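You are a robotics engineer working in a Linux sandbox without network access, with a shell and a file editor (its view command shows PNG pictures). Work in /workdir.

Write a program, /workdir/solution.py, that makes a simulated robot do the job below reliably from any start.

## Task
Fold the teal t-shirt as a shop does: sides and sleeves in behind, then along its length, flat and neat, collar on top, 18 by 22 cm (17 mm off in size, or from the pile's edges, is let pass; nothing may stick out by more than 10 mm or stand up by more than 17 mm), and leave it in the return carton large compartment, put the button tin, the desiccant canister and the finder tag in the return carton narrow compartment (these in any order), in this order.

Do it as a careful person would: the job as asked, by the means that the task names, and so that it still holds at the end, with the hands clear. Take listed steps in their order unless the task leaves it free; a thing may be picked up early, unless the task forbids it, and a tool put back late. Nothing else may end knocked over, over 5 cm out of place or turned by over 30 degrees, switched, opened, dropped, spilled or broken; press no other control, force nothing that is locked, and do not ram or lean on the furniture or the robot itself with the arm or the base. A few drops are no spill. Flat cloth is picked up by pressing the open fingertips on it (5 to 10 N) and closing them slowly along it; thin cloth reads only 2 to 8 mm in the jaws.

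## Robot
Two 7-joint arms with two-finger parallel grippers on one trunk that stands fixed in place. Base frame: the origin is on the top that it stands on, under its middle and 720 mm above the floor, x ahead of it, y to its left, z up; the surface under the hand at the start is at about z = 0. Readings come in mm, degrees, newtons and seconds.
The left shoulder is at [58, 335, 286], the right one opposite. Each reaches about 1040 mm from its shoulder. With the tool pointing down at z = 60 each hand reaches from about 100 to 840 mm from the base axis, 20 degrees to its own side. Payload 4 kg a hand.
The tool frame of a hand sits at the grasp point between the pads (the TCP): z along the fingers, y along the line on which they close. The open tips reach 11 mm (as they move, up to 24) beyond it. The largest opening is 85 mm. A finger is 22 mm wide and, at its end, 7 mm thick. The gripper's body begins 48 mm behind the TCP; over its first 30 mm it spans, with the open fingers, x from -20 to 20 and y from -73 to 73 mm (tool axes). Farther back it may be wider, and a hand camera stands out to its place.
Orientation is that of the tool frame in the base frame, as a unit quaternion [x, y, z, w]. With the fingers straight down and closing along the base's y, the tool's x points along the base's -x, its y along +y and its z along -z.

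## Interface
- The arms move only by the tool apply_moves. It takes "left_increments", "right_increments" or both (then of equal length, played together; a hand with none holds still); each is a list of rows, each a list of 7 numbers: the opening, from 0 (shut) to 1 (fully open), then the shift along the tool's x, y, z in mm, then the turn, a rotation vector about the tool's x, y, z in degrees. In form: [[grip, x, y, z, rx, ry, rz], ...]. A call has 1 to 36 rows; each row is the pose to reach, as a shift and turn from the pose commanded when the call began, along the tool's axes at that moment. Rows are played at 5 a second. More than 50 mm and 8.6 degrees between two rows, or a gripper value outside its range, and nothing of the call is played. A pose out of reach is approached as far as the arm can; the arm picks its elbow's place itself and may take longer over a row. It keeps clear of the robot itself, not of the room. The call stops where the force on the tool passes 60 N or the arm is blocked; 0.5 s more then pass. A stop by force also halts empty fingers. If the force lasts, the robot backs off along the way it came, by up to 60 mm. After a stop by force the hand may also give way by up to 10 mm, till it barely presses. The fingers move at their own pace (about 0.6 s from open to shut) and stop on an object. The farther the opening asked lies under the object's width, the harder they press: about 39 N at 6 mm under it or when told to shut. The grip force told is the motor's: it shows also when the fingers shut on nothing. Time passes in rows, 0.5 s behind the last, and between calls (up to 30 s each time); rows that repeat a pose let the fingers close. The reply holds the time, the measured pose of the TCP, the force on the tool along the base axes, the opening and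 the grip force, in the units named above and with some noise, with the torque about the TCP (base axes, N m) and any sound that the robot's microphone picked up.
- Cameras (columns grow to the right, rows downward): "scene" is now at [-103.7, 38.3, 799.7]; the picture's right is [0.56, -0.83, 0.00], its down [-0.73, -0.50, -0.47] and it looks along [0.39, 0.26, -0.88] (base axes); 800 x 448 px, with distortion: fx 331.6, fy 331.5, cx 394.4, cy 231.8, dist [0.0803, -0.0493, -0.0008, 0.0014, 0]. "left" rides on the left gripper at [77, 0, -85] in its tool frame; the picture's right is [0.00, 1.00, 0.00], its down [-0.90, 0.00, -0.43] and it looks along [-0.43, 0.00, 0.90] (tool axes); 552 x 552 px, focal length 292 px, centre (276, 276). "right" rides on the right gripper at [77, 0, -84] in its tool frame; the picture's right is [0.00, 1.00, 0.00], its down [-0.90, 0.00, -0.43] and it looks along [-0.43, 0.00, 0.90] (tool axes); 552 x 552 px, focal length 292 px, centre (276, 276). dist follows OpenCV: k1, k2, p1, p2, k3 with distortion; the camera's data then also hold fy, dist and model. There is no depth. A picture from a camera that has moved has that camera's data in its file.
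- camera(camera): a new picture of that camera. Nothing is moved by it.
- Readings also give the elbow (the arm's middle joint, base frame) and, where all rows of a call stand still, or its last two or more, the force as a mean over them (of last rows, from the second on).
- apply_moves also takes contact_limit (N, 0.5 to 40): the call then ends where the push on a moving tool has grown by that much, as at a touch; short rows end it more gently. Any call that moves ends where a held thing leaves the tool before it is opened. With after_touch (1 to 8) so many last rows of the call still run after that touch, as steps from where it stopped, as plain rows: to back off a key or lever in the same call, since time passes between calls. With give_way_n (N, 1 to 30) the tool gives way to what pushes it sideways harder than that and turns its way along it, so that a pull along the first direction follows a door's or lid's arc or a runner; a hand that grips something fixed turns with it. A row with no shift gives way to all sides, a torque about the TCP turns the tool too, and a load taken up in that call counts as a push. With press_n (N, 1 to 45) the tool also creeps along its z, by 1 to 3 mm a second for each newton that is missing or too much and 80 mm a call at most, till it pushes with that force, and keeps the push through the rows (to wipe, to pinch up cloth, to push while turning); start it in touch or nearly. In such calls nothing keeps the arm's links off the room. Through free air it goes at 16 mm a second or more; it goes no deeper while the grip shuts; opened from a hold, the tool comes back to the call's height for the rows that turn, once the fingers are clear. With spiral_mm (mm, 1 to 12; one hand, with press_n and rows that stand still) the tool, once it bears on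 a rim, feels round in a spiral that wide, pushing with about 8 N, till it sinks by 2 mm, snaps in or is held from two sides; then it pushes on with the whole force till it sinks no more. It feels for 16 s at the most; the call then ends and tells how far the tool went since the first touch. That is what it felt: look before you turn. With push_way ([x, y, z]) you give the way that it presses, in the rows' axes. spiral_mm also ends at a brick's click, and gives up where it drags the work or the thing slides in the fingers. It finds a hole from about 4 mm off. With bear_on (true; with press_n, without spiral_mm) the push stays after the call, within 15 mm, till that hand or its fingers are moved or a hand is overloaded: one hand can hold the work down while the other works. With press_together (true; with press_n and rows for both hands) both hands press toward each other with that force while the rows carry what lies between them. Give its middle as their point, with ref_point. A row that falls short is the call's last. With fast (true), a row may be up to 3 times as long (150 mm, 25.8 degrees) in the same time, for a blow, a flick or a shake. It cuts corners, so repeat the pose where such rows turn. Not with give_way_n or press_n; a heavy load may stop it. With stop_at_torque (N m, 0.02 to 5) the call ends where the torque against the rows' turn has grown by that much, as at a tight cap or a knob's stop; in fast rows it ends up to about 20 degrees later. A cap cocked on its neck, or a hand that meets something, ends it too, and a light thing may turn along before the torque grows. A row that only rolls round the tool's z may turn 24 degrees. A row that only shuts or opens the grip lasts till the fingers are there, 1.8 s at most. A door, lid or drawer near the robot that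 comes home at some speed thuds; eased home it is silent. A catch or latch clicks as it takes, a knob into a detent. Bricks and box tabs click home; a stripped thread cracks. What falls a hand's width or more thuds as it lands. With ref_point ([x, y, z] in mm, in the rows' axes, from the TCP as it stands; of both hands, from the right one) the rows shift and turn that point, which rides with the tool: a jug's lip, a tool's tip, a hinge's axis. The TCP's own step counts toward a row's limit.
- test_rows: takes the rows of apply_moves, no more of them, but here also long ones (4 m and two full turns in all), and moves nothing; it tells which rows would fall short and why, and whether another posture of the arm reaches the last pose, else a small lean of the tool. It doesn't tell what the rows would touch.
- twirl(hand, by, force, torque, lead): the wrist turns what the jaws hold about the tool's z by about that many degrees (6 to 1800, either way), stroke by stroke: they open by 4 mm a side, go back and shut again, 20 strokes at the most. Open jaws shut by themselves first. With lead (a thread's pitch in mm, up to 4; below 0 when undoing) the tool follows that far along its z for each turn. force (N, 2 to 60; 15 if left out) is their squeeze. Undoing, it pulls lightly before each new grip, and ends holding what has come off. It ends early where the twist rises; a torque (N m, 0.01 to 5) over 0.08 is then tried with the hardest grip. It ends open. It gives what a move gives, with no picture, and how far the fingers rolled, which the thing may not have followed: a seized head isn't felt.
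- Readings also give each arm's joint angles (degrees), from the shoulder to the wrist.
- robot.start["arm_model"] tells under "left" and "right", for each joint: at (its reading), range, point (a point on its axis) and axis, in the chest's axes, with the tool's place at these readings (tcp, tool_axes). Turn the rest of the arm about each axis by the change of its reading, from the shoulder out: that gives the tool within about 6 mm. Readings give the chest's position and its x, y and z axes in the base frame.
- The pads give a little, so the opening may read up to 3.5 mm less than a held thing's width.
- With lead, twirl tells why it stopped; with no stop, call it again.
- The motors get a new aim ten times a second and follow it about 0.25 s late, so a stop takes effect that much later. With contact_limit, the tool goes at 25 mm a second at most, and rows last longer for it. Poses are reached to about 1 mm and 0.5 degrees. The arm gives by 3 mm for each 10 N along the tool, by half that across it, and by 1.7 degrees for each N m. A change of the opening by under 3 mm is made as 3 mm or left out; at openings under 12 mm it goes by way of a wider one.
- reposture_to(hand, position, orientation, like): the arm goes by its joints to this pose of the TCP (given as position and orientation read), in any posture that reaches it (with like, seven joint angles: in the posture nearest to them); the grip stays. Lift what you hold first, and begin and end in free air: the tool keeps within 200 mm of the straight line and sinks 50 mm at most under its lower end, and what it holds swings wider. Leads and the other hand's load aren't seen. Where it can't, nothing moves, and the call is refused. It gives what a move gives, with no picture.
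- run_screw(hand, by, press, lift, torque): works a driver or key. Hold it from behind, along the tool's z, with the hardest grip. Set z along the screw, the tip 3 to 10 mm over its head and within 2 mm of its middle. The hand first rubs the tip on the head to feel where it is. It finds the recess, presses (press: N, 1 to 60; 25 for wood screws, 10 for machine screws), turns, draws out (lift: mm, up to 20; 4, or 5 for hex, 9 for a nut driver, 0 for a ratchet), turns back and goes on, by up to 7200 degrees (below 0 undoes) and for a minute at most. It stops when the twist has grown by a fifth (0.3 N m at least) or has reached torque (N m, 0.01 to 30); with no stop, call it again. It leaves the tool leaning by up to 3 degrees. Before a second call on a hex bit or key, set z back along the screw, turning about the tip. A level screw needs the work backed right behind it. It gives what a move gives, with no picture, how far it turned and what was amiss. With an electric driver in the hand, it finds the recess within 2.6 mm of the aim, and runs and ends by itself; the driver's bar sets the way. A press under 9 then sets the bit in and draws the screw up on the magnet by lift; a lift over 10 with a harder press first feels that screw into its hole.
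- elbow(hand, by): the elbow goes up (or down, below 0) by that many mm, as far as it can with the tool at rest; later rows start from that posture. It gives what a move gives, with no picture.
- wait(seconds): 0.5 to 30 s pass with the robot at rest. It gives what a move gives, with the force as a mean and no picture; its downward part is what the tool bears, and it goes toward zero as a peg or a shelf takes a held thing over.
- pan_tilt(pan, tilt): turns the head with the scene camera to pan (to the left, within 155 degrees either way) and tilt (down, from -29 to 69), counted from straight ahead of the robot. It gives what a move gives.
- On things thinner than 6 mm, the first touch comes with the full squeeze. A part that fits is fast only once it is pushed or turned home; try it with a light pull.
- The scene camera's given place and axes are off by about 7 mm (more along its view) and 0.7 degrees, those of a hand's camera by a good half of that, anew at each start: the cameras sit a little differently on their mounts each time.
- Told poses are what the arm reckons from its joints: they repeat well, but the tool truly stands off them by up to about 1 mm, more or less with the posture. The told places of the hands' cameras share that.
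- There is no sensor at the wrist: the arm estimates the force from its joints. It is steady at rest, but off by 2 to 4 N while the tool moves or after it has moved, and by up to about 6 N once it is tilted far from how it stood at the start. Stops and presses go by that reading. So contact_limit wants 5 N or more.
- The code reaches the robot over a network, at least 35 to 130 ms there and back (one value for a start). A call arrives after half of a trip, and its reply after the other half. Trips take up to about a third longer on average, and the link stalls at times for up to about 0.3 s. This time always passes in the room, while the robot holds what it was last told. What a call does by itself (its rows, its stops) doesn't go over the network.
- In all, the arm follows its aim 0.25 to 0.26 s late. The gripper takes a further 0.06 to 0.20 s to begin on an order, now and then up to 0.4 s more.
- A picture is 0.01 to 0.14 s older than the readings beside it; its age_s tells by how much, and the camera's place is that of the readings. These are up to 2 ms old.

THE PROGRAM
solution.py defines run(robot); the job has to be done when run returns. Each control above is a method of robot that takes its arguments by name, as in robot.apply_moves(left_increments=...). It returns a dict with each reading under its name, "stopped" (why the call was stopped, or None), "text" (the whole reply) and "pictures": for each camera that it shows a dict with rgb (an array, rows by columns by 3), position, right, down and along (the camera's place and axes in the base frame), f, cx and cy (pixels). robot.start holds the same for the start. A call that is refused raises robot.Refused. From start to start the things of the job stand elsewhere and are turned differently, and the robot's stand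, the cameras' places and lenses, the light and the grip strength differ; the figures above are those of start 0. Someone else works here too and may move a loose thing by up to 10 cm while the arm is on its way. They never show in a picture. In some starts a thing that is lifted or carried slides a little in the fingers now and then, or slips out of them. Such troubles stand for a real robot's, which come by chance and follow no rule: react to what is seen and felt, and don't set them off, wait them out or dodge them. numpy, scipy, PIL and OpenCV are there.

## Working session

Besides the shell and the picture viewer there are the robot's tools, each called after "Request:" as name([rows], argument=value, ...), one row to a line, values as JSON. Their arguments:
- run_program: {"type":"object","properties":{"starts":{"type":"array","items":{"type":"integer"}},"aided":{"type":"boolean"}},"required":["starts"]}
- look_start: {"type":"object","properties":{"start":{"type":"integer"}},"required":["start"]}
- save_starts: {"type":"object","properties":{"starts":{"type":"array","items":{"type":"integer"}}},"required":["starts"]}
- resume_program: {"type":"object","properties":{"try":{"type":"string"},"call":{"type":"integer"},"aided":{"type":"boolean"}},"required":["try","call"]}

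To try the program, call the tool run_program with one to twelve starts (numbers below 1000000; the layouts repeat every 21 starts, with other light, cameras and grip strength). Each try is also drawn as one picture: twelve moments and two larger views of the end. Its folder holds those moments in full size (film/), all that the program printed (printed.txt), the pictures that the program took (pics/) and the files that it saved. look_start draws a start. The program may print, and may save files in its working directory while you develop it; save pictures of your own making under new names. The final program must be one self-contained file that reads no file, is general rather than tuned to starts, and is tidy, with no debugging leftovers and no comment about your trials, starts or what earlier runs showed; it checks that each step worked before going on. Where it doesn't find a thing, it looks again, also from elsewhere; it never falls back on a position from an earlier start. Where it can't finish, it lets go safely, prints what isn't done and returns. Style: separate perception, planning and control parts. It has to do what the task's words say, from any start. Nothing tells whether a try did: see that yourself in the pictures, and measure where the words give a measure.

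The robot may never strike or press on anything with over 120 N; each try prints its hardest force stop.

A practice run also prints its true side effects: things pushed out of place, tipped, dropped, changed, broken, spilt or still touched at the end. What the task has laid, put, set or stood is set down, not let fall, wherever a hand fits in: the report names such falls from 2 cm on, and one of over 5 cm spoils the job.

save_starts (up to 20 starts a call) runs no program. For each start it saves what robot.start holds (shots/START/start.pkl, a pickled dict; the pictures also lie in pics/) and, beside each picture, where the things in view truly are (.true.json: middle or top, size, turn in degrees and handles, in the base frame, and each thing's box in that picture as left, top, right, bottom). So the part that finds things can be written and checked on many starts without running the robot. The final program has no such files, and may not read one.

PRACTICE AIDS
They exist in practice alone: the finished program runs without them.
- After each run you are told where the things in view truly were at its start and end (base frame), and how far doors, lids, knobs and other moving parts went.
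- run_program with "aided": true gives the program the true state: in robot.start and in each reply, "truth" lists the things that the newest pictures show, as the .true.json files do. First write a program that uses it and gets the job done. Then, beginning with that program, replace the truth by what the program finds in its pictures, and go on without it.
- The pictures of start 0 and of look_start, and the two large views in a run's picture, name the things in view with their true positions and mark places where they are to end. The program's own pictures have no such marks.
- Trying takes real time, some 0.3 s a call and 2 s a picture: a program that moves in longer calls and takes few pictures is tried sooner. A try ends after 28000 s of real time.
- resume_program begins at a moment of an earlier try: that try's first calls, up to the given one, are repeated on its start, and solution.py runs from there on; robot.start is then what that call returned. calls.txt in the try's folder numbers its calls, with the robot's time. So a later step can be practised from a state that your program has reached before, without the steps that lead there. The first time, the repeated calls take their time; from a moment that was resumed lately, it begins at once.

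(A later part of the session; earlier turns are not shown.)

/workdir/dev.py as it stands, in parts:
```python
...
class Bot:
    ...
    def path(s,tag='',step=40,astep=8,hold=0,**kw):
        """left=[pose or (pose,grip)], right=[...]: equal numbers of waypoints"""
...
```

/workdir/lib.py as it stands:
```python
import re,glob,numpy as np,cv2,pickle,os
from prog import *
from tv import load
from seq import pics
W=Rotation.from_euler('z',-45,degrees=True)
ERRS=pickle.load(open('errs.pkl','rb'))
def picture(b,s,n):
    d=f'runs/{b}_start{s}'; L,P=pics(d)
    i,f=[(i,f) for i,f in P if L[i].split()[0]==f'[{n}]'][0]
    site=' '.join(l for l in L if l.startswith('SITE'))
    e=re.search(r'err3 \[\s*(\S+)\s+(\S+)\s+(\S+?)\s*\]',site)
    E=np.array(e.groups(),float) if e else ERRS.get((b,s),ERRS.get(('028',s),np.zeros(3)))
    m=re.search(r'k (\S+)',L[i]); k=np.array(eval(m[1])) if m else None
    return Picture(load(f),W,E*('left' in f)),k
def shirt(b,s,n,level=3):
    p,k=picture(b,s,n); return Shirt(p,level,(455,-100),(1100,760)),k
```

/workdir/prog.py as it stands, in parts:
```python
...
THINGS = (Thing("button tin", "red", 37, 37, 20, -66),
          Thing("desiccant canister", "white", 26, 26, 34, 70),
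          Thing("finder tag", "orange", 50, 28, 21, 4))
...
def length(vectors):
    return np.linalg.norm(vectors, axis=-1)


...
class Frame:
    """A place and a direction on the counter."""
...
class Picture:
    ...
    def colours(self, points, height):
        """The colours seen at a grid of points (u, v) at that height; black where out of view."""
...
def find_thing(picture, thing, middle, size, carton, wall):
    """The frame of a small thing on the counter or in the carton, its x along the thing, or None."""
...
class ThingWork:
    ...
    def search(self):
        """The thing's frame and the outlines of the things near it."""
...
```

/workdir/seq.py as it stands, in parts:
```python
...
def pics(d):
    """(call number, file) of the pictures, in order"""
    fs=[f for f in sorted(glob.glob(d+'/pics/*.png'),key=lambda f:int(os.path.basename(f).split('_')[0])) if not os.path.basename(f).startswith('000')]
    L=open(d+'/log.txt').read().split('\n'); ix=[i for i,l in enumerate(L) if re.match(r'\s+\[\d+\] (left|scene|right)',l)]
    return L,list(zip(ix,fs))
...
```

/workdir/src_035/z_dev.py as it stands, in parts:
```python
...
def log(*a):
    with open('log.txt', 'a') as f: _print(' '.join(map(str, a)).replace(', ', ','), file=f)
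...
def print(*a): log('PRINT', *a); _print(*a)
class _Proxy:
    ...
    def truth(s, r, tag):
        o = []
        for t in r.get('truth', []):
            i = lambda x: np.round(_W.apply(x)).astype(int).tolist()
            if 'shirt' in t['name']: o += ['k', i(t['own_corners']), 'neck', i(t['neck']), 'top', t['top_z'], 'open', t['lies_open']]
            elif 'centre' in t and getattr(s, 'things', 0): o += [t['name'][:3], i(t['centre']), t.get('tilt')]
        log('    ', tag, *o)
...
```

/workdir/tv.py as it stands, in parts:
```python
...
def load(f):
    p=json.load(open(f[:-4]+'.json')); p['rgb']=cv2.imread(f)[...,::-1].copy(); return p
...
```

View /workdir/view/a.png

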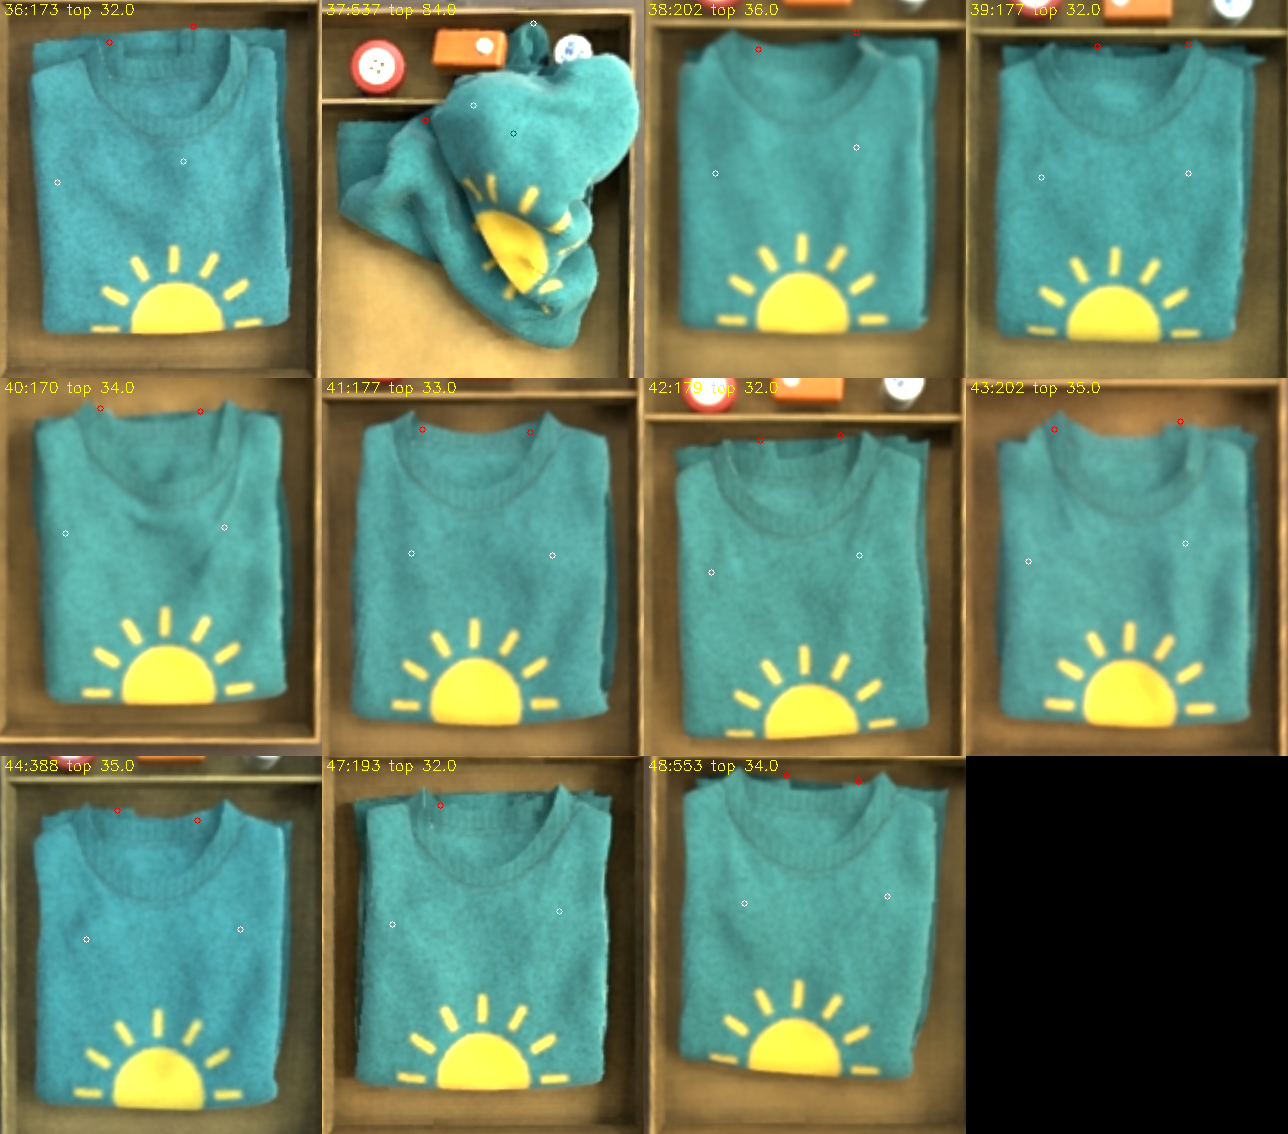

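```bash
cd /workdir && for s in 37; do grep -n "" runs/036_start$s/log.txt | awk -F: '$1>0' | tail -75 | sed -E 's/ \| R\[[^]]*\] t[-0-9]+ l\[[^]]*\] w[0-9.]+ F\[[^]]*\]//; s/left k \[\[.*\]\] neck//; s/ret \[[^]]*\] [0-9]+//' | cut -c1-210; done
```

```text
513:[467 5718 t=1114.1] put_in<do_job 2 L[620,110,12] t90 l[0,-15] w36.8 F[-1,0,4] 
514:[468 5721 t=1115.9] open_and_rise<put_in 6 L[619,111,100] t90 l[0,-15] w47.6 F[-1,0,-1] 
515:[469 5729 t=1121.3] look<see_carton 23 L[684,37,358] t-89 l[0,-10] w0.0 F[-1,1,-1] 
516:     [470]  [678,60,10] top 33.0 open 0.27
517:[471 5732 t=1122.5] look<see_carton 1 L[684,37,359] t-89 l[0,-10] w0.0 F[-1,0,-1] 
518:     [472]  [678,60,10] top 33.0 open 0.27
519:[473 5736 t=1124.2] look<search 4 L[614,188,349] t-89 l[1,-10] w0.0 F[1,0,0] 
520:     [474]  [678,60,10] top 33.0 open 0.27 but [621,112,14] 0 des [532,162,17] 0 fin [774,208,11] 0 
521:[475 5742 t=1128.0] pick_up<do_job 13 L[533,162,82] t2 l[-3,0] w48.4 F[0,-1,1] 
522:     [476]  [678,60,10] top 33.0 open 0.27 but [621,112,14] 0 des [532,162,17] 0 fin [774,208,11] 0 
523:[477 5746 t=1130.8] pick_up<do_job 6 L[610,36,82] t-34 l[0,0] w48.4 F[1,0,1] 
524:     [478]  [678,60,10] top 33.0 open 0.27 but [621,112,14] 0 des [532,162,17] 0 fin [774,208,11] 0  gre [895,-214,7] 90
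525:[479 5750 t=1133.0] pick_up<do_job 3 L[619,116,82] t-47 l[0,0] w48.4 F[1,-1,0] 
526:     [480]  [678,60,10] top 33.0 open 0.27 but [621,112,14] 0 des [532,162,17] 0 fin [774,208,11] 0  gre [895,-214,7] 90
527:[481 5754 t=1135.4] pick_up<do_job 7 L[531,170,82] t-5 l[-3,0] w48.4 F[1,0,1] 
528:     [482]  [678,60,10] top 33.0 open 0.27 but [621,112,14] 0 des [532,162,17] 0 fin [774,208,11] 0 
529:[483 5758 t=1137.8] pick_up<do_job 4 L[610,39,52] t-5 l[-3,0] w48.4 F[0,-1,0] 
530:[484 5770 t=1140.8] pick_up<do_job 1 L[610,39,12] t-5 l[-3,0] w48.4 F[0,-1,2] 
531:[485 5803 t=1142.7] pick_up<do_job 3 L[610,38,13] t-5 l[-3,0] w5.2 F[0,-1,3] 
532:PRINT desiccant canister: it is not in the fingers
533:[486 5821 t=1143.6] let_go<do_job 1 L[610,38,11] t-5 l[-3,0] w5.2 F[0,0,9] 
534:[487 5875 t=1147.1] open_and_rise<let_go 6 L[609,39,98] t-5 l[-3,0] w16.4 F[1,1,0] 
535:[488 5911 t=1150.0] look<see_carton 11 L[683,38,358] t-89 l[0,-10] w4.0 F[-1,-1,-1] 
536:     [489]  [706,40,328] top 372.0 open 0.12
537:[490 5947 t=1152.7] pick_up<do_job 8 L[709,138,82] t-97 l[0,0] w56.4 F[0,-2,0] 
538:     [491]  [703,98,55] top 95.0 open 0.19 but [621,112,14] 0 des [532,162,17] 0 fin [774,208,11] 0  gre [895,-214,7] 90
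539:[492 5955 t=1154.3] pick_up<do_job 4 L[615,114,82] t-89 l[0,0] w50.4 F[-1,0,0] 
540:     [493]  [702,97,55] top 95.0 open 0.19 but [621,112,14] 0 des [532,162,17] 0 fin [774,208,11] 0  gre [895,-214,7] 90
541:[494 5961 t=1158.7] pick_up<do_job 17 L[524,169,82] t33 l[-3,0] w56.4 F[1,-1,0] 
542:     [495]  [702,97,55] top 95.0 open 0.19 but [621,112,14] 0 des [532,162,17] 0 fin [774,208,11] 0 
543:[496 5966 t=1161.9] pick_up<do_job 12 L[532,159,82] t-55 l[-3,0] w56.4 F[-1,0,0] 
544:     [497]  [702,97,55] top 95.0 open 0.19 but [621,112,14] 0 des [532,162,17] 0 fin [774,208,11] 0 
545:[498 5968 t=1163.0] pick_up<do_job 1 L[530,167,52] t-55 l[-3,0] w56.4 F[1,0,2] 
546:[499 5970 t=1165.3] pick_up<do_job 1 L[530,167,12] t-55 l[-3,0] w56.4 F[0,0,2] 
547:[500 5972 t=1166.6] pick_up<do_job 3 L[530,166,12] t-55 l[-3,0] w25.6 F[0,0,0] 
548:[501 5974 t=1167.6] pick_up<do_job 2 L[531,167,61] t-55 l[-3,0] w25.6 F[1,0,0] 
549:[502 5989 t=1170.2] put_in<do_job 9 L[755,114,60] t-56 l[-3,0] w25.6 F[-1,-1,1] 
550:[503 6016 t=1172.6] put_in<do_job 2 L[755,115,16] t-56 l[-3,0] w25.6 F[0,0,5] 
551:[504 6038 t=1174.5] open_and_rise<put_in 6 L[755,114,104] t-56 l[-3,0] w36.4 F[1,0,0] 
552:[505 6046 t=1176.6] look<see_carton 7 L[684,38,359] t-89 l[0,-10] w0.0 F[0,-1,-1] 
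553:     [506]  [747,87,38] top 85.0 open 0.21
554:[507 6050 t=1178.4] look<search 4 L[612,187,348] t-88 l[0,-10] w0.0 F[1,1,0] 
555:     [508]  [747,87,38] top 85.0 open 0.21 but [620,111,14] 0 des [753,115,21] 0 fin [774,208,11] 0 
556:[509 6054 t=1181.0] look<see_carton 4 L[682,38,358] t-88 l[0,-10] w0.0 F[0,1,0] 
557:     [510]  [747,87,38] top 85.0 open 0.21
558:[511 6059 t=1183.4] look<search 4 L[614,186,348] t-88 l[0,-10] w0.0 F[0,0,1] 
559:     [512]  [747,87,38] top 85.0 open 0.21 but [620,111,14] 0 des [753,115,21] 0 fin [774,208,11] 0 
560:[513 6064 t=1187.1] pick_up<do_job 9 L[775,206,79] t-74 l[0,0] w72.0 F[0,0,0] 
561:     [514]  [747,87,38] top 85.0 open 0.21 but [620,111,14] 0 des [753,115,21] 0 fin [774,208,11] 0  gre [895,-214,7] 90
562:[515 6067 t=1188.1] pick_up<do_job 1 L[773,207,48] t-74 l[0,0] w72.0 F[0,0,1] 
563:[516 6069 t=1190.3] pick_up<do_job 1 L[773,207,9] t-74 l[0,0] w72.0 F[1,-1,2] 
564:[517 6071 t=1192.1] pick_up<do_job 3 L[773,207,12] t-74 l[0,0] w50.1 F[0,-1,0] 
565:[518 6073 t=1193.1] pick_up<do_job 2 L[773,207,60] t-74 l[0,0] w50.1 F[0,0,0] 
566:[519 6084 t=1195.1] put_in<do_job 6 L[689,113,60] t-91 l[0,0] w50.1 F[1,1,0] 
567:[520 6160 t=1198.3] put_in<do_job 2 L[689,113,16] t-91 l[0,0] w50.1 F[-1,-1,3] stopped in row 2 (left hand): the force on the tool changed by as much as was asked; the c
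568:[521 6197 t=1200.9] open_and_rise<put_in 6 L[690,113,101] t-91 l[0,0] w60.8 F[0,-1,-1] 
569:[522 6200 t=1203.0] look<see_carton 7 L[683,36,357] t-89 l[0,-10] w0.0 F[-1,1,-1] 
570:     [523]  [754,90,37] top 84.0 open 0.21
571:[524 6204 t=1204.8] look<search 4 L[614,186,347] t-89 l[0,-10] w0.0 F[1,-1,1] 
572:     [525]  [754,90,37] top 84.0 open 0.21 but [620,111,14] 0 des [756,117,21] 0 fin [685,122,22] 16 
573:[526 6208 t=1207.3] look<see_carton 4 L[683,36,358] t-89 l[0,-10] w0.0 F[-1,-1,0] 
574:     [527]  [754,90,37] top 84.0 open 0.21
575:[528 6211 t=1209.1] look<see_carton 1 L[683,36,357] t-89 l[0,-10] w0.0 F[-1,-1,0] 
576:     [529]  [754,90,37] top 84.0 open 0.21
577:[530 6215 t=1211.5] look<search 4 L[615,186,348] t-89 l[0,-10] w0.0 F[0,0,1] 
578:     [531]  [754,90,37] top 84.0 open 0.21 but [620,111,14] 0 des [756,117,21] 0 fin [685,122,22] 16 
579:[532 6219 t=1213.4] look<see_carton 4 L[683,34,356] t-89 l[0,-10] w0.0 F[-1,0,1] 
580:     [533]  [754,90,37] top 84.0 open 0.21
581:[534 6222 t=1215.2] look<search 4 L[614,186,348] t-89 l[0,-10] w0.0 F[0,1,0] 
582:     [535]  [754,90,37] top 84.0 open 0.21 but [620,111,14] 0 des [756,117,21] 0 fin [685,122,22] 16 
583:[536 6227 t=1217.7] look<see_carton 4 L[683,37,357] t-89 l[0,-10] w0.0 F[0,0,0] 
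584:     [537]  [754,90,37] top 84.0 open 0.21
585:PILE [696.  26.] -21 [211. 218.] out 35 fill 0.64 print 1378 False
586:PRINT t-shirt: pile of 211 by 218 mm,35 mm stick out
587:PRINT not done: teal t-shirt
```

```bash
cd /workdir && for s in 44 47; do echo == $s; awk '/PRINT t-shirt: pile/{n++} {a[NR]=$0; if(/PRINT t-shirt: pile/){p2=p1;p1=NR}} END{for(i=p2;i<=NR;i++)print a[i]}' runs/036_start$s/log.txt | grep -v "look<" | sed -E 's/ \| R\[[^]]*\] t[-0-9]+ l\[[^]]*\] w[0-9.]+ F\[[^]]*\]//; s/left k \[\[.*\]\] neck.*open [0-9.]+//; s/ret \[[^]]*\] [0-9]+//' | cut -c1-190 | head -62; done
```

```text
== 44
PRINT t-shirt: pile of 183 by 220 mm,6 mm stick out
     [293] 
     [295] 
     [297] 
     [299]  but [586,203,10] 0 des [739,193,17] 0 fin [794,210,11] 0 
[300 3626 t=690.5] pick_up<do_job 8 L[584,204,78] t-45 l[0,0] w59.6 F[0,-4,2] 
     [301]  but [586,203,10] 0 des [739,193,17] 0 fin [794,210,11] 0 
[302 3628 t=691.5] pick_up<do_job 1 L[583,205,49] t-45 l[0,0] w59.6 F[0,-3,3] 
[303 3630 t=693.8] pick_up<do_job 1 L[584,206,9] t-45 l[0,0] w59.6 F[0,-4,0] 
[304 3632 t=695.0] pick_up<do_job 3 L[584,205,9] t-45 l[0,0] w0.0 F[0,-2,1] 
PRINT button tin: it is not in the fingers
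[305 3634 t=697.4] open_and_rise<let_go 6 L[583,205,98] t-45 l[0,0] w10.8 F[-1,-3,0] 
     [307] 
     [309]  but [508,178,10] 0 des [739,193,17] 0 fin [794,210,11] 0 
[310 3648 t=705.1] pick_up<do_job 9 L[507,178,78] t-30 l[-6,3] w59.1 F[0,-2,1] 
     [311]  but [508,178,10] 0 des [739,193,17] 0 fin [794,210,11] 0 
[312 3650 t=706.1] pick_up<do_job 1 L[505,178,48] t-31 l[-6,3] w59.1 F[-1,-3,2] 
[313 3652 t=708.4] pick_up<do_job 1 L[505,178,8] t-31 l[-6,3] w59.1 F[-2,-3,1] 
[314 3655 t=710.8] pick_up<do_job 3 L[505,179,9] t-31 l[-6,3] w36.8 F[-1,-3,-1] 
[315 3656 t=711.9] pick_up<do_job 2 L[505,179,58] t-31 l[-6,3] w36.8 F[-2,-3,1] 
[316 3660 t=714.3] put_in<do_job 9 L[617,116,57] t-90 l[0,7] w36.8 F[-1,-5,-2] 
[317 3663 t=716.8] put_in<do_job 2 L[617,117,11] t-90 l[0,7] w36.8 F[0,-3,1] 
[318 3665 t=718.8] open_and_rise<put_in 6 L[617,117,100] t-90 l[0,7] w47.6 F[-1,-4,1] 
     [320] 
     [322] 
     [324]  but [618,115,14] 0 des [739,193,17] 0 fin [794,210,11] 0 
[325 3677 t=726.4] pick_up<do_job 9 L[669,31,82] t-44 l[0,0] w48.3 F[-3,-3,1] 
     [326]  but [618,115,14] 0 des [739,193,17] 0 fin [794,210,11] 0  gre [895,-214,7] 90 yel [975,-216,8] 90 yel [1066,-128,3] None
PRINT desiccant canister: it is no longer where it was
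[327 3680 t=728.6] open_and_rise<let_go 6 L[669,31,172] t-44 l[0,0] w59.6 F[-1,-1,2] 
     [329] 
     [331]  but [618,115,14] 0 des [739,193,17] 0 fin [794,210,11] 0 
[332 3689 t=735.4] pick_up<do_job 10 L[667,28,81] t-23 l[0,0] w55.7 F[-2,-3,2] 
     [333]  but [618,115,14] 0 des [739,193,17] 0 fin [794,210,11] 0  gre [895,-214,7] 90 yel [975,-216,8] 90 yel [1066,-128,3] None
PRINT desiccant canister: it is no longer where it was
[334 3692 t=737.5] open_and_rise<let_go 6 L[666,27,173] t-23 l[0,0] w66.7 F[-2,-4,2] 
     [336] 
     [338]  but [618,115,14] 0 des [739,193,17] 0 fin [794,210,11] 0 
[339 3705 t=747.9] pick_up<do_job 18 L[670,32,82] t39 l[0,0] w55.9 F[0,-4,1] 
     [340]  but [618,115,14] 0 des [739,193,17] 0 fin [794,210,11] 0  gre [895,-214,7] 90 yel [975,-216,8] 90 yel [1066,-128,3] None
PRINT desiccant canister: it is no longer where it was
[341 3709 t=750.6] open_and_rise<let_go 6 L[669,30,171] t39 l[0,0] w66.7 F[0,-3,1] 
     [343] 
     [345]  but [618,115,14] 0 des [739,193,17] 0 fin [794,210,11] 0 
[346 3722 t=759.9] pick_up<do_job 9 L[669,33,82] t-51 l[0,0] w55.9 F[-1,-3,0] 
     [347]  but [618,115,14] 0 des [739,193,17] 0 fin [794,210,11] 0  gre [895,-214,7] 90 yel [975,-216,8] 90 yel [1066,-128,3] None
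PRINT desiccant canister: it is no longer where it was
[348 3726 t=762.7] open_and_rise<let_go 6 L[669,33,172] t-51 l[0,0] w66.7 F[0,-5,0] 
     [350] 
     [352]  but [618,115,14] 0 des [739,193,17] 0 fin [794,210,11] 0 
     [354] 
     [356]  but [618,115,14] 0 des [739,193,17] 0 fin [794,210,11] 0 
[357 3748 t=776.0] pick_up<do_job 14 L[793,210,79] t10 l[0,0] w72.0 F[-1,-2,1] 
     [358]  but [618,115,14] 0 des [739,193,17] 0 fin [794,210,11] 0  yel [1066,-128,3] None gre [895,-214,7] 90
[359 3750 t=777.0] pick_up<do_job 1 L[793,210,49] t10 l[0,0] w72.0 F[0,-2,3] 
[360 3752 t=779.3] pick_up<do_job 1 L[793,209,9] t10 l[0,0] w72.0 F[0,-3,1] 
[361 3753 t=781.0] pick_up<do_job 3 L[793,209,12] t10 l[0,0] w49.9 F[-1,-2,0] 
[362 3755 t=782.2] pick_up<do_job 2 L[793,209,60] t10 l[0,0] w49.9 F[-1,-4,1] 
[363 3759 t=786.0] put_in<do_job 12 L[688,115,59] t91 l[0,0] w49.9 F[0,-2,2] 
[364 3764 t=788.7] put_in<do_job 2 L[687,115,16] t91 l[0,0] w49.9 F[1,-2,2] stopped in row 2 (left hand): the force on the tool changed by as much as was asked; the c
[365 3767 t=790.6] open_and_rise<put_in 6 L[687,115,103] t91 l[0,0] w60.7 F[0,-2,1] 
     [367] 
== 47
PRINT t-shirt: pile of 185 by 215 mm,4 mm stick out
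     [119] 
     [121] 
     [123] 
     [125]  but [506,173,10] 0 des [579,218,17] 0 fin [780,221,11] 0 
[126 1675 t=268.6] pick_up<do_job 13 L[507,172,78] t1 l[-6,0] w59.2 F[0,0,0] 
     [127]  but [506,173,10] 0 des [579,218,17] 0 fin [780,221,11] 0 
[128 1678 t=269.4] pick_up<do_job 1 L[505,173,48] t0 l[-6,0] w59.2 F[-1,1,1] 
[129 1681 t=271.6] pick_up<do_job 1 L[505,173,8] t0 l[-6,0] w59.2 F[-1,0,0] 
[130 1684 t=272.8] pick_up<do_job 3 L[505,172,8] t0 l[-6,0] w0.0 F[-1,1,-1] 
PRINT button tin: it is not in the fingers
[131 1686 t=274.7] open_and_rise<let_go 6 L[506,172,98] t1 l[-6,0] w10.8 F[0,1,-1] 
     [133] 
     [135]  but [451,212,10] 0 des [579,218,17] 0 fin [780,221,11] 0 
[136 1701 t=284.1] pick_up<do_job 17 L[450,214,78] t30 l[-15,-9] w59.2 F[0,0,1] 
     [137]  but [451,212,10] 0 des [579,218,17] 0 fin [780,221,11] 0 
[138 1703 t=285.0] pick_up<do_job 1 L[447,211,48] t31 l[-15,-9] w59.2 F[0,0,1] 
[139 1706 t=287.1] pick_up<do_job 1 L[447,211,8] t30 l[-15,-9] w59.2 F[-1,2,2] 
[140 1708 t=288.3] pick_up<do_job 3 L[448,211,9] t30 l[-15,-9] w37.2 F[0,1,0] 
[141 1709 t=289.3] pick_up<do_job 2 L[448,211,57] t30 l[-15,-9] w37.2 F[0,0,0] 
[142 1713 t=291.6] put_in<do_job 9 L[618,110,57] t90 l[1,-17] w37.2 F[-1,1,0] 
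[143 1719 t=294.4] put_in<do_job 2 L[617,110,13] t90 l[0,-17] w37.2 F[-1,0,2] stopped in row 2 (left hand): the force on the tool changed by as much as was asked; the c
[144 1722 t=296.1] open_and_rise<put_in 6 L[617,111,102] t90 l[1,-17] w48.8 F[1,0,0] 
     [146] 
     [148] 
     [150]  but [617,114,14] 0 des [579,218,17] 0 fin [780,221,11] 0 
[151 1743 t=307.4] pick_up<do_job 10 L[742,-22,82] t-40 l[0,0] w48.0 F[-1,1,1] 
     [152]  but [617,114,14] 0 des [579,218,17] 0 fin [780,221,11] 0  gre [895,-214,7] 90 yel [975,-216,8] 90 yel [1065,-129,3] None
PRINT desiccant canister: it is no longer where it was
[153 1746 t=309.4] open_and_rise<let_go 6 L[742,-20,173] t-40 l[0,0] w58.9 F[0,1,-2] 
     [155] 
     [157]  but [617,114,14] 0 des [579,218,17] 0 fin [780,221,11] 0 
[158 1756 t=316.1] pick_up<do_job 8 L[581,222,82] t-113 l[-1,0] w56.4 F[-1,1,0] 
     [159]  but [617,114,14] 0 des [579,218,17] 0 fin [780,221,11] 0 
[160 1759 t=317.2] pick_up<do_job 1 L[586,224,52] t-113 l[0,0] w56.4 F[-1,2,0] 
[161 1761 t=319.5] pick_up<do_job 1 L[585,223,12] t-113 l[0,0] w56.4 F[-1,0,0] 
[162 1764 t=321.4] pick_up<do_job 3 L[585,224,13] t-113 l[0,0] w25.6 F[-1,1,-1] 
[163 1766 t=322.4] pick_up<do_job 2 L[585,225,60] t-113 l[0,0] w25.6 F[-1,1,-1] 
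[164 1769 t=324.6] put_in<do_job 8 L[753,115,60] t-58 l[0,0] w25.6 F[-2,2,0] 
[165 1773 t=327.0] put_in<do_job 2 L[753,115,15] t-58 l[0,0] w25.6 F[0,0,2] 
[166 1775 t=329.0] open_and_rise<put_in 6 L[753,115,104] t-58 l[0,0] w36.4 F[0,1,0] 
     [168] 
     [170] 
     [172]  but [617,114,14] 0 des [756,110,21] 0 fin [780,221,11] 0 
[173 1788 t=338.2] pick_up<do_job 15 L[781,222,78] t16 l[0,0] w72.4 F[-1,1,1] 
     [174]  but [617,114,14] 0 des [756,110,21] 0 fin [780,221,11] 0 
[175 1791 t=339.2] pick_up<do_job 1 L[781,223,48] t16 l[0,0] w72.4 F[0,1,-1] 
[176 1794 t=341.4] pick_up<do_job 1 L[780,222,7] t16 l[0,0] w72.4 F[0,1,1] 
[177 1797 t=343.8] pick_up<do_job 3 L[779,222,11] t16 l[0,0] w50.0 F[-1,1,-1] 
[178 1798 t=344.8] pick_up<do_job 2 L[779,222,59] t16 l[0,0] w50.0 F[0,1,0] 
[179 1803 t=347.5] put_in<do_job 11 L[687,115,59] t90 l[0,0] w50.0 F[-1,2,-1] 
[180 1807 t=349.9] put_in<do_job 2 L[687,115,14] t91 l[0,0] w50.0 F[0,1,-1] 
[181 1809 t=351.9] open_and_rise<put_in 6 L[688,115,100] t91 l[0,0] w60.8 F[0,3,-1] 
[183 1818 t=358.8] swing<unwind reposture_to L[683,39,358] t-89 l[0,-10] w0.0 F[1,1,-1] 
[184 1819 t=360.3] swing<unwind reposture_to L[683,39,358] t-89 l[0,-10] w0.0 F[1,2,-1] 
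     [185] 
     [187] 
     [189] 
     [191] 
     [193] 
PILE [685. -47.] 0 [185. 215.] out 4 fill 0.93 print 2773 True
PRINT t-shirt: pile of 185 by 215 mm,4 mm stick out
```

```bash
cd /workdir && cat seq.py tv.py | head -50; cat > t24.py <<'E'
"""dataset of the things' pictures"""
import sys,re,glob,numpy as np,pickle
from lib import *
D=[]
for d in sorted(glob.glob('runs/0*_start*')):
    if not os.path.exists(d+'/log.txt') or int(d[5:8])<20: continue
    b,s=d[5:8],int(d.split('start')[-1])
    try: L,P=pics(d)
    except Exception as e: continue
    site=[l for l in L if l.startswith('SITE')]
    if not site: continue
    m=re.search(r'wall (\S+) carton \[\s*(\S+)\s+(\S+?)\s*\] (\S+)',site[0])
    if not m: continue
    T={};T0=None
    rows=[]
    for i,f in P:
        if 'left' not in f: continue
        l=L[i]; now={k:eval(v) for k,v in re.findall(r'(but|des|fin) (\[\S+\])',l)}
        prev=[x for x in L[:i] if x.startswith('[')][-1]
        if now: rows.append((b,s,int(l.split()[0][1:-1]),f,now,'pick_up' in prev,[float(x) for x in m.groups()]))
    D+=rows
pickle.dump(D,open('things.pkl','wb'))
print(len(D),len({(r[0],r[1]) for r in D}),sorted({(r[0],r[1]) for r in D}))
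E
python t24.py
```

```text
"""seq.py batch [only=..] [r=res] [n=max]: the surveys of each run in a row, labelled with the step that followed"""
import sys,glob,re,os,cv2,numpy as np
from geo import *
from tv import load
o=dict(a.split('=') for a in sys.argv[2:] if '=' in a); res=float(o.get('r',3.2)); rows=[]
def pics(d):
    """(call number, file) of the pictures, in order"""
    fs=[f for f in sorted(glob.glob(d+'/pics/*.png'),key=lambda f:int(os.path.basename(f).split('_')[0])) if not os.path.basename(f).startswith('000')]
    L=open(d+'/log.txt').read().split('\n'); ix=[i for i,l in enumerate(L) if re.match(r'\s+\[\d+\] (left|scene|right)',l)]
    return L,list(zip(ix,fs))
if __name__=='__main__':
  for d in sorted(glob.glob(f'runs/{sys.argv[1]}_*'),key=lambda d:int(d.split('start')[-1])):
    s=d.split('start')[-1]
    if 'only' in o and s not in o['only'].split(','): continue
    L,P=pics(d); T=[]
    for i,f in P:
        pv=' '.join(l for l in L[max(i-4,0):i] if l.startswith('['))
        pv=pv[pv.rfind('look<'):]
        if 'survey' not in pv and 'flatten' not in pv: continue
        nx=' '.join(L[i+1:i+6]); m=re.search(r'lay_by_\w+|draw_hem|pull_out|fold_\w+|see_carton|carry|flatten',nx)
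        ur=eval(o.get('u','(0,620)')) if 'flatten' not in pv else tuple(np.array(eval(o.get('u','(0,620)')))+300)
        im=topview(load(f),ur,eval(o.get('v','(-460,120)')),res,3,grid=False)[...,::-1].astype(float); im=np.clip(im*110/np.median(im[im>0]),0,255).astype(np.uint8).copy()
        cv2.putText(im,f"{s}:{L[i].split()[0]}{m.group(0).replace('lay_by_','') if m else ''}",(3,12),0,.42,(0,255,255)); T.append(im)
    rows.append(T[int(o.get('a',0)):int(o.get('n',9))])
  n=max(map(len,rows)); z=0*rows[0][0]; rows=[np.hstack(r+[z]*(n-len(r))) for r in rows]; k=int(o.get('k',1))
  while len(rows)%k: rows.append(0*rows[0])
  cv2.imwrite('view/a.png',np.vstack([np.hstack(rows[i:i+k]) for i in range(0,len(rows),k)]))
"""tv.py run n [res] [z]: top view of a picture"""
import sys,glob,json,cv2,numpy as np,os
from geo import *
def load(f):
    p=json.load(open(f[:-4]+'.json')); p['rgb']=cv2.imread(f)[...,::-1].copy(); return p
def pic(run,n):
    d=sorted(glob.glob('/workdir/runs/*'+('' if run=='last' else run)))[-1]
    fs=sorted(glob.glob(d+'/pics/*.png'))
    return load(fs[n] if n<0 else [f for f in fs if int(os.path.basename(f).split('_')[0])==n][0])
if __name__=='__main__':
    A=sys.argv[2:]; o=dict(a.split('=') for a in A if '=' in a)
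    ims=[topview(pic(sys.argv[1],int(n)),eval(o.get('u','(0,640)')),eval(o.get('v','(-460,140)')),float(o.get('r',1)),float(o.get('z',3))) for n in A if '=' not in n]
    im=np.hstack(ims); cv2.imwrite('/workdir/view/a.png',np.clip(255*(im[...,::-1]/255.)**.9*float(o.get('g',1.4)),0,255).astype(np.uint8))
426 48 [('026', 0), ('026', 1), ('026', 2), ('026', 3), ('026', 4), ('026', 7), ('026', 14), ('026', 15), ('026', 17), ('026', 18), ('026', 19), ('026', 20), ('027', 0), ('027', 2), ('027', 5), ('027', 6), ('027', 7), ('027', 8), ('027', 9), ('027', 10), ('027', 11), ('027', 12), ('027', 13), ('027', 16), ('028', 1), ('028', 4), ('028', 15), ('028', 18), ('028', 19), ('035', 24), ('035', 25), ('035', 30), ('035', 31), ('035', 32), ('035', 33), ('035', 34), ('035', 35), ('036', 36), ('036', 37), ('036', 38), ('036', 39), ('036', 40), ('036', 41), ('036', 42), ('036', 43), ('036', 44), ('036', 47), ('036', 48)]
```

```bash
cd /workdir && cat > t25.py <<'E'
"""evaluate find_thing on things.pkl"""
import sys,pickle,numpy as np,cv2
from lib import *
from multiprocessing import Pool
D=pickle.load(open('things.pkl','rb'))
def one(r):
    b,s,n,f,now,close,(wall,cu,cv,ca)=r
    p,_=picture(b,s,n); carton=Frame((cu,cv),ca); out=[]
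    c=p.position[:2]+p.axes[2,:2]/-p.axes[2,2]*p.position[2]
    for t in THINGS:
        k=t.name[:3]; truth=now.get(k)
        if close:
            mid=min(now.values(),key=lambda x:length(np.array(x[:2])-c))[:2]; size=(300,300)
        else: mid,size=c,(700,500)
        fr=find_thing(p,t,mid,size,carton,wall)
        vis=False
        if truth:
            g=np.array([[np.add(truth[:2],d) for d in ((0,0),(22,22),(-22,22),(22,-22),(-22,-22))]],float)
            vis=(p.colours(g,truth[2])[...,1]>0).all() and (abs(np.array(truth[:2])-mid)<np.array(size)/2-25).all()
        e=None if fr is None else (length(fr.origin-truth[:2]) if truth else 999)
        out.append((b,s,n,k,close,vis,e,truth,None if fr is None else fr.origin.round()))
    return out
if __name__=='__main__':
    R=[x for o in Pool(8).map(one,D) for x in o]
    pickle.dump(R,open('things_res.pkl','wb'))
    for k in ('but','des','fin'):
        for close in (False,True):
            Q=[r for r in R if r[3]==k and r[4]==close]
            E=np.array([r[6] for r in Q if r[6] is not None and r[6]<15])
            print(k,'close' if close else 'far','ok',len(E),'err',E.mean().round(1),np.percentile(E,95).round(1),'missed',sum(r[5] and r[6] is None for r in Q),'false',sum(r[6] is not None and r[6]>=15 for r in Q))
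    if len(sys.argv)>1:
        for r in R:
            if (r[5] and r[6] is None) or (r[6] is not None and r[6]>=15): print(r)
E
nproc; time python t25.py v | cut -c1-130 | head -120
```

```text
2
but far ok 211 err 2.0 7.1 missed 0 false 1
but close ok 152 err 3.7 7.7 missed 15 false 1
des far ok 188 err 4.6 8.3 missed 8 false 9
des close ok 154 err 5.6 12.0 missed 4 false 14
fin far ok 201 err 2.0 5.5 missed 4 false 0
fin close ok 90 err 2.0 3.9 missed 14 false 1
('026', 0, 107, 'des', False, np.True_, np.float64(15.182226450688976), [754, 110, 21], array([768., 106.]))
('026', 0, 111, 'but', True, np.True_, None, [617, 114, 14], None)
('026', 0, 111, 'fin', True, np.True_, None, [735, 209, 11], None)
('026', 0, 116, 'des', False, np.True_, np.float64(15.182226450688976), [754, 110, 21], array([768., 106.]))
('026', 0, 120, 'but', True, np.True_, None, [617, 114, 14], None)
('026', 0, 120, 'fin', True, np.True_, None, [735, 209, 11], None)
('026', 0, 125, 'des', False, np.True_, np.float64(15.041608956491324), [754, 110, 21], array([768., 106.]))
('026', 0, 129, 'but', True, np.True_, None, [617, 114, 14], None)
('026', 0, 129, 'fin', True, np.True_, None, [735, 209, 11], None)
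('026', 0, 134, 'des', False, np.True_, np.float64(15.182226450688976), [754, 110, 21], array([768., 106.]))
('026', 0, 138, 'but', True, np.True_, None, [617, 114, 14], None)
('026', 0, 138, 'fin', True, np.True_, None, [735, 209, 11], None)
('026', 18, 137, 'but', True, np.True_, None, [619, 119, 14], None)
('026', 18, 168, 'but', False, np.False_, np.float64(574.0955552964423), [619, 119, 14], array([ 958., -344.]))
('026', 2, 142, 'des', True, np.True_, np.float64(16.15934644070495), [757, 109, 21], array([748.,  96.]))
('026', 4, 104, 'des', True, np.False_, np.float64(295.90626642386655), [621, 214, 17], array([325., 198.]))
('026', 7, 56, 'fin', False, np.True_, None, [674, 194, 11], None)
('026', 7, 71, 'fin', True, np.True_, None, [674, 194, 11], None)
('026', 7, 84, 'fin', True, np.True_, None, [674, 194, 11], None)
('026', 7, 86, 'but', True, np.True_, None, [552, 132, 14], None)
('026', 7, 86, 'fin', True, np.True_, None, [674, 194, 11], None)
('026', 7, 93, 'fin', True, np.True_, None, [674, 194, 11], None)
('026', 7, 95, 'but', True, np.True_, None, [552, 132, 14], None)
('026', 7, 95, 'fin', True, np.True_, None, [674, 194, 11], None)
('026', 7, 102, 'fin', True, np.True_, None, [674, 194, 11], None)
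('026', 7, 104, 'but', True, np.True_, None, [552, 132, 14], None)
('026', 7, 104, 'des', True, np.True_, None, [687, 129, 21], None)
('026', 7, 104, 'fin', True, np.True_, None, [674, 194, 11], None)
('026', 7, 111, 'fin', True, np.True_, None, [674, 194, 11], None)
('026', 7, 113, 'but', True, np.True_, None, [552, 132, 14], None)
('026', 7, 113, 'fin', True, np.True_, None, [674, 194, 11], None)
('027', 2, 135, 'des', True, np.True_, np.float64(15.48178441393906), [750, 106, 21], array([741.,  93.]))
('027', 5, 169, 'des', True, np.True_, np.float64(16.954002221616708), [759, 117, 21], array([752., 102.]))
('027', 8, 88, 'des', True, np.False_, np.float64(393.8457820010264), [718, 215, 17], array([324., 198.]))
('027', 8, 103, 'des', True, np.True_, np.float64(152.10851389715174), [718, 215, 17], array([607., 111.]))
('027', 8, 119, 'but', True, np.True_, None, [614, 120, 14], None)
('028', 18, 139, 'but', True, np.True_, None, [620, 112, 14], None)
('028', 4, 139, 'des', True, np.False_, np.float64(296.1101990813555), [621, 214, 17], array([326., 195.]))
('035', 32, 158, 'des', False, np.True_, np.float64(168.23577908471083), [600, 191, 17], array([633.,  26.]))
('035', 32, 188, 'des', False, np.True_, np.float64(148.4473000582319), [754, 110, 21], array([632.,  25.]))
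('036', 37, 476, 'des', True, np.True_, np.float64(148.17214350816593), [532, 162, 17], array([610.,  36.]))
('036', 37, 478, 'but', True, np.True_, None, [621, 112, 14], None)
('036', 37, 478, 'des', True, np.True_, np.float64(97.97065887295032), [532, 162, 17], array([618., 116.]))
('036', 37, 482, 'des', True, np.True_, np.float64(145.72446352733184), [532, 162, 17], array([610.,  39.]))
('036', 37, 491, 'des', True, np.False_, np.float64(135.98509073406132), [532, 162, 17], array([643.,  83.]))
('036', 37, 491, 'fin', True, np.True_, None, [774, 208, 11], None)
('036', 37, 525, 'des', False, np.True_, np.float64(138.5609112621602), [756, 117, 21], array([648.,  31.]))
('036', 37, 525, 'fin', False, np.True_, None, [685, 122, 22], None)
('036', 37, 531, 'des', False, np.True_, np.float64(141.753802338732), [756, 117, 21], array([640.,  35.]))
('036', 37, 531, 'fin', False, np.True_, None, [685, 122, 22], None)
('036', 37, 535, 'des', False, np.True_, np.float64(142.0065854413557), [756, 117, 21], array([640.,  35.]))
('036', 37, 535, 'fin', False, np.True_, None, [685, 122, 22], None)
('036', 39, 160, 'but', True, np.True_, None, [619, 117, 14], None)
('036', 39, 160, 'des', True, np.True_, np.float64(15.20690632574555), [755, 107, 21], array([748.,  94.]))
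('036', 42, 128, 'but', True, np.True_, np.float64(21.47673159491453), [484, 124, 10], array([464., 133.]))
('036', 42, 147, 'des', True, np.True_, np.float64(76.21679604916491), [676, 211, 17], array([736., 258.]))
('036', 43, 185, 'des', True, np.True_, np.float64(139.0), [755, 113, 21], array([616., 113.]))
('036', 44, 299, 'des', False, np.True_, None, [739, 193, 17], None)
('036', 44, 309, 'des', False, np.True_, None, [739, 193, 17], None)
('036', 44, 324, 'des', False, np.True_, None, [739, 193, 17], None)
('036', 44, 326, 'des', True, np.True_, None, [739, 193, 17], None)
('036', 44, 326, 'fin', True, np.False_, np.float64(215.8894392970624), [794, 210, 11], array([586., 154.]))
('036', 44, 331, 'des', False, np.True_, None, [739, 193, 17], None)
('036', 44, 333, 'but', True, np.True_, None, [618, 115, 14], None)
('036', 44, 338, 'des', False, np.True_, None, [739, 193, 17], None)
('036', 44, 345, 'des', False, np.True_, None, [739, 193, 17], None)
('036', 44, 347, 'des', True, np.True_, None, [739, 193, 17], None)
('036', 44, 352, 'des', False, np.True_, None, [739, 193, 17], None)
('036', 44, 356, 'des', False, np.True_, None, [739, 193, 17], None)
('036', 47, 152, 'but', True, np.True_, None, [617, 114, 14], None)
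('036', 47, 152, 'des', True, np.True_, None, [579, 218, 17], None)
real	0m34.106s
user	1m3.156s
sys	0m3.261s
```

```bash
cd /workdir && cat > t26.py <<'E'
import sys,pickle,numpy as np,cv2
from lib import *
D=pickle.load(open('things.pkl','rb')); T=[]; seen=set()
for b,s,n,f,now,close,site in D:
    if close or (b,s) in seen or len(now)<3 or b<'035': continue
    seen.add((b,s)); p,_=picture(b,s,n)
    g=np.dstack(np.meshgrid(np.arange(420,860),np.arange(270,60,-1))).astype(float)
    im=np.clip(p.colours(g,14)[...,::-1],0,255).astype(np.uint8).copy(); cv2.putText(im,f'{s}:{n}',(3,14),0,.5,(0,255,255)); T.append(im)
while len(T)%3: T.append(0*T[0])
cv2.imwrite('view/a.png',np.vstack([np.hstack(T[i:i+3]) for i in range(0,min(len(T),18),3)]))
E
rm -f view/a.png; python t26.py
```

```text
(no output)
```

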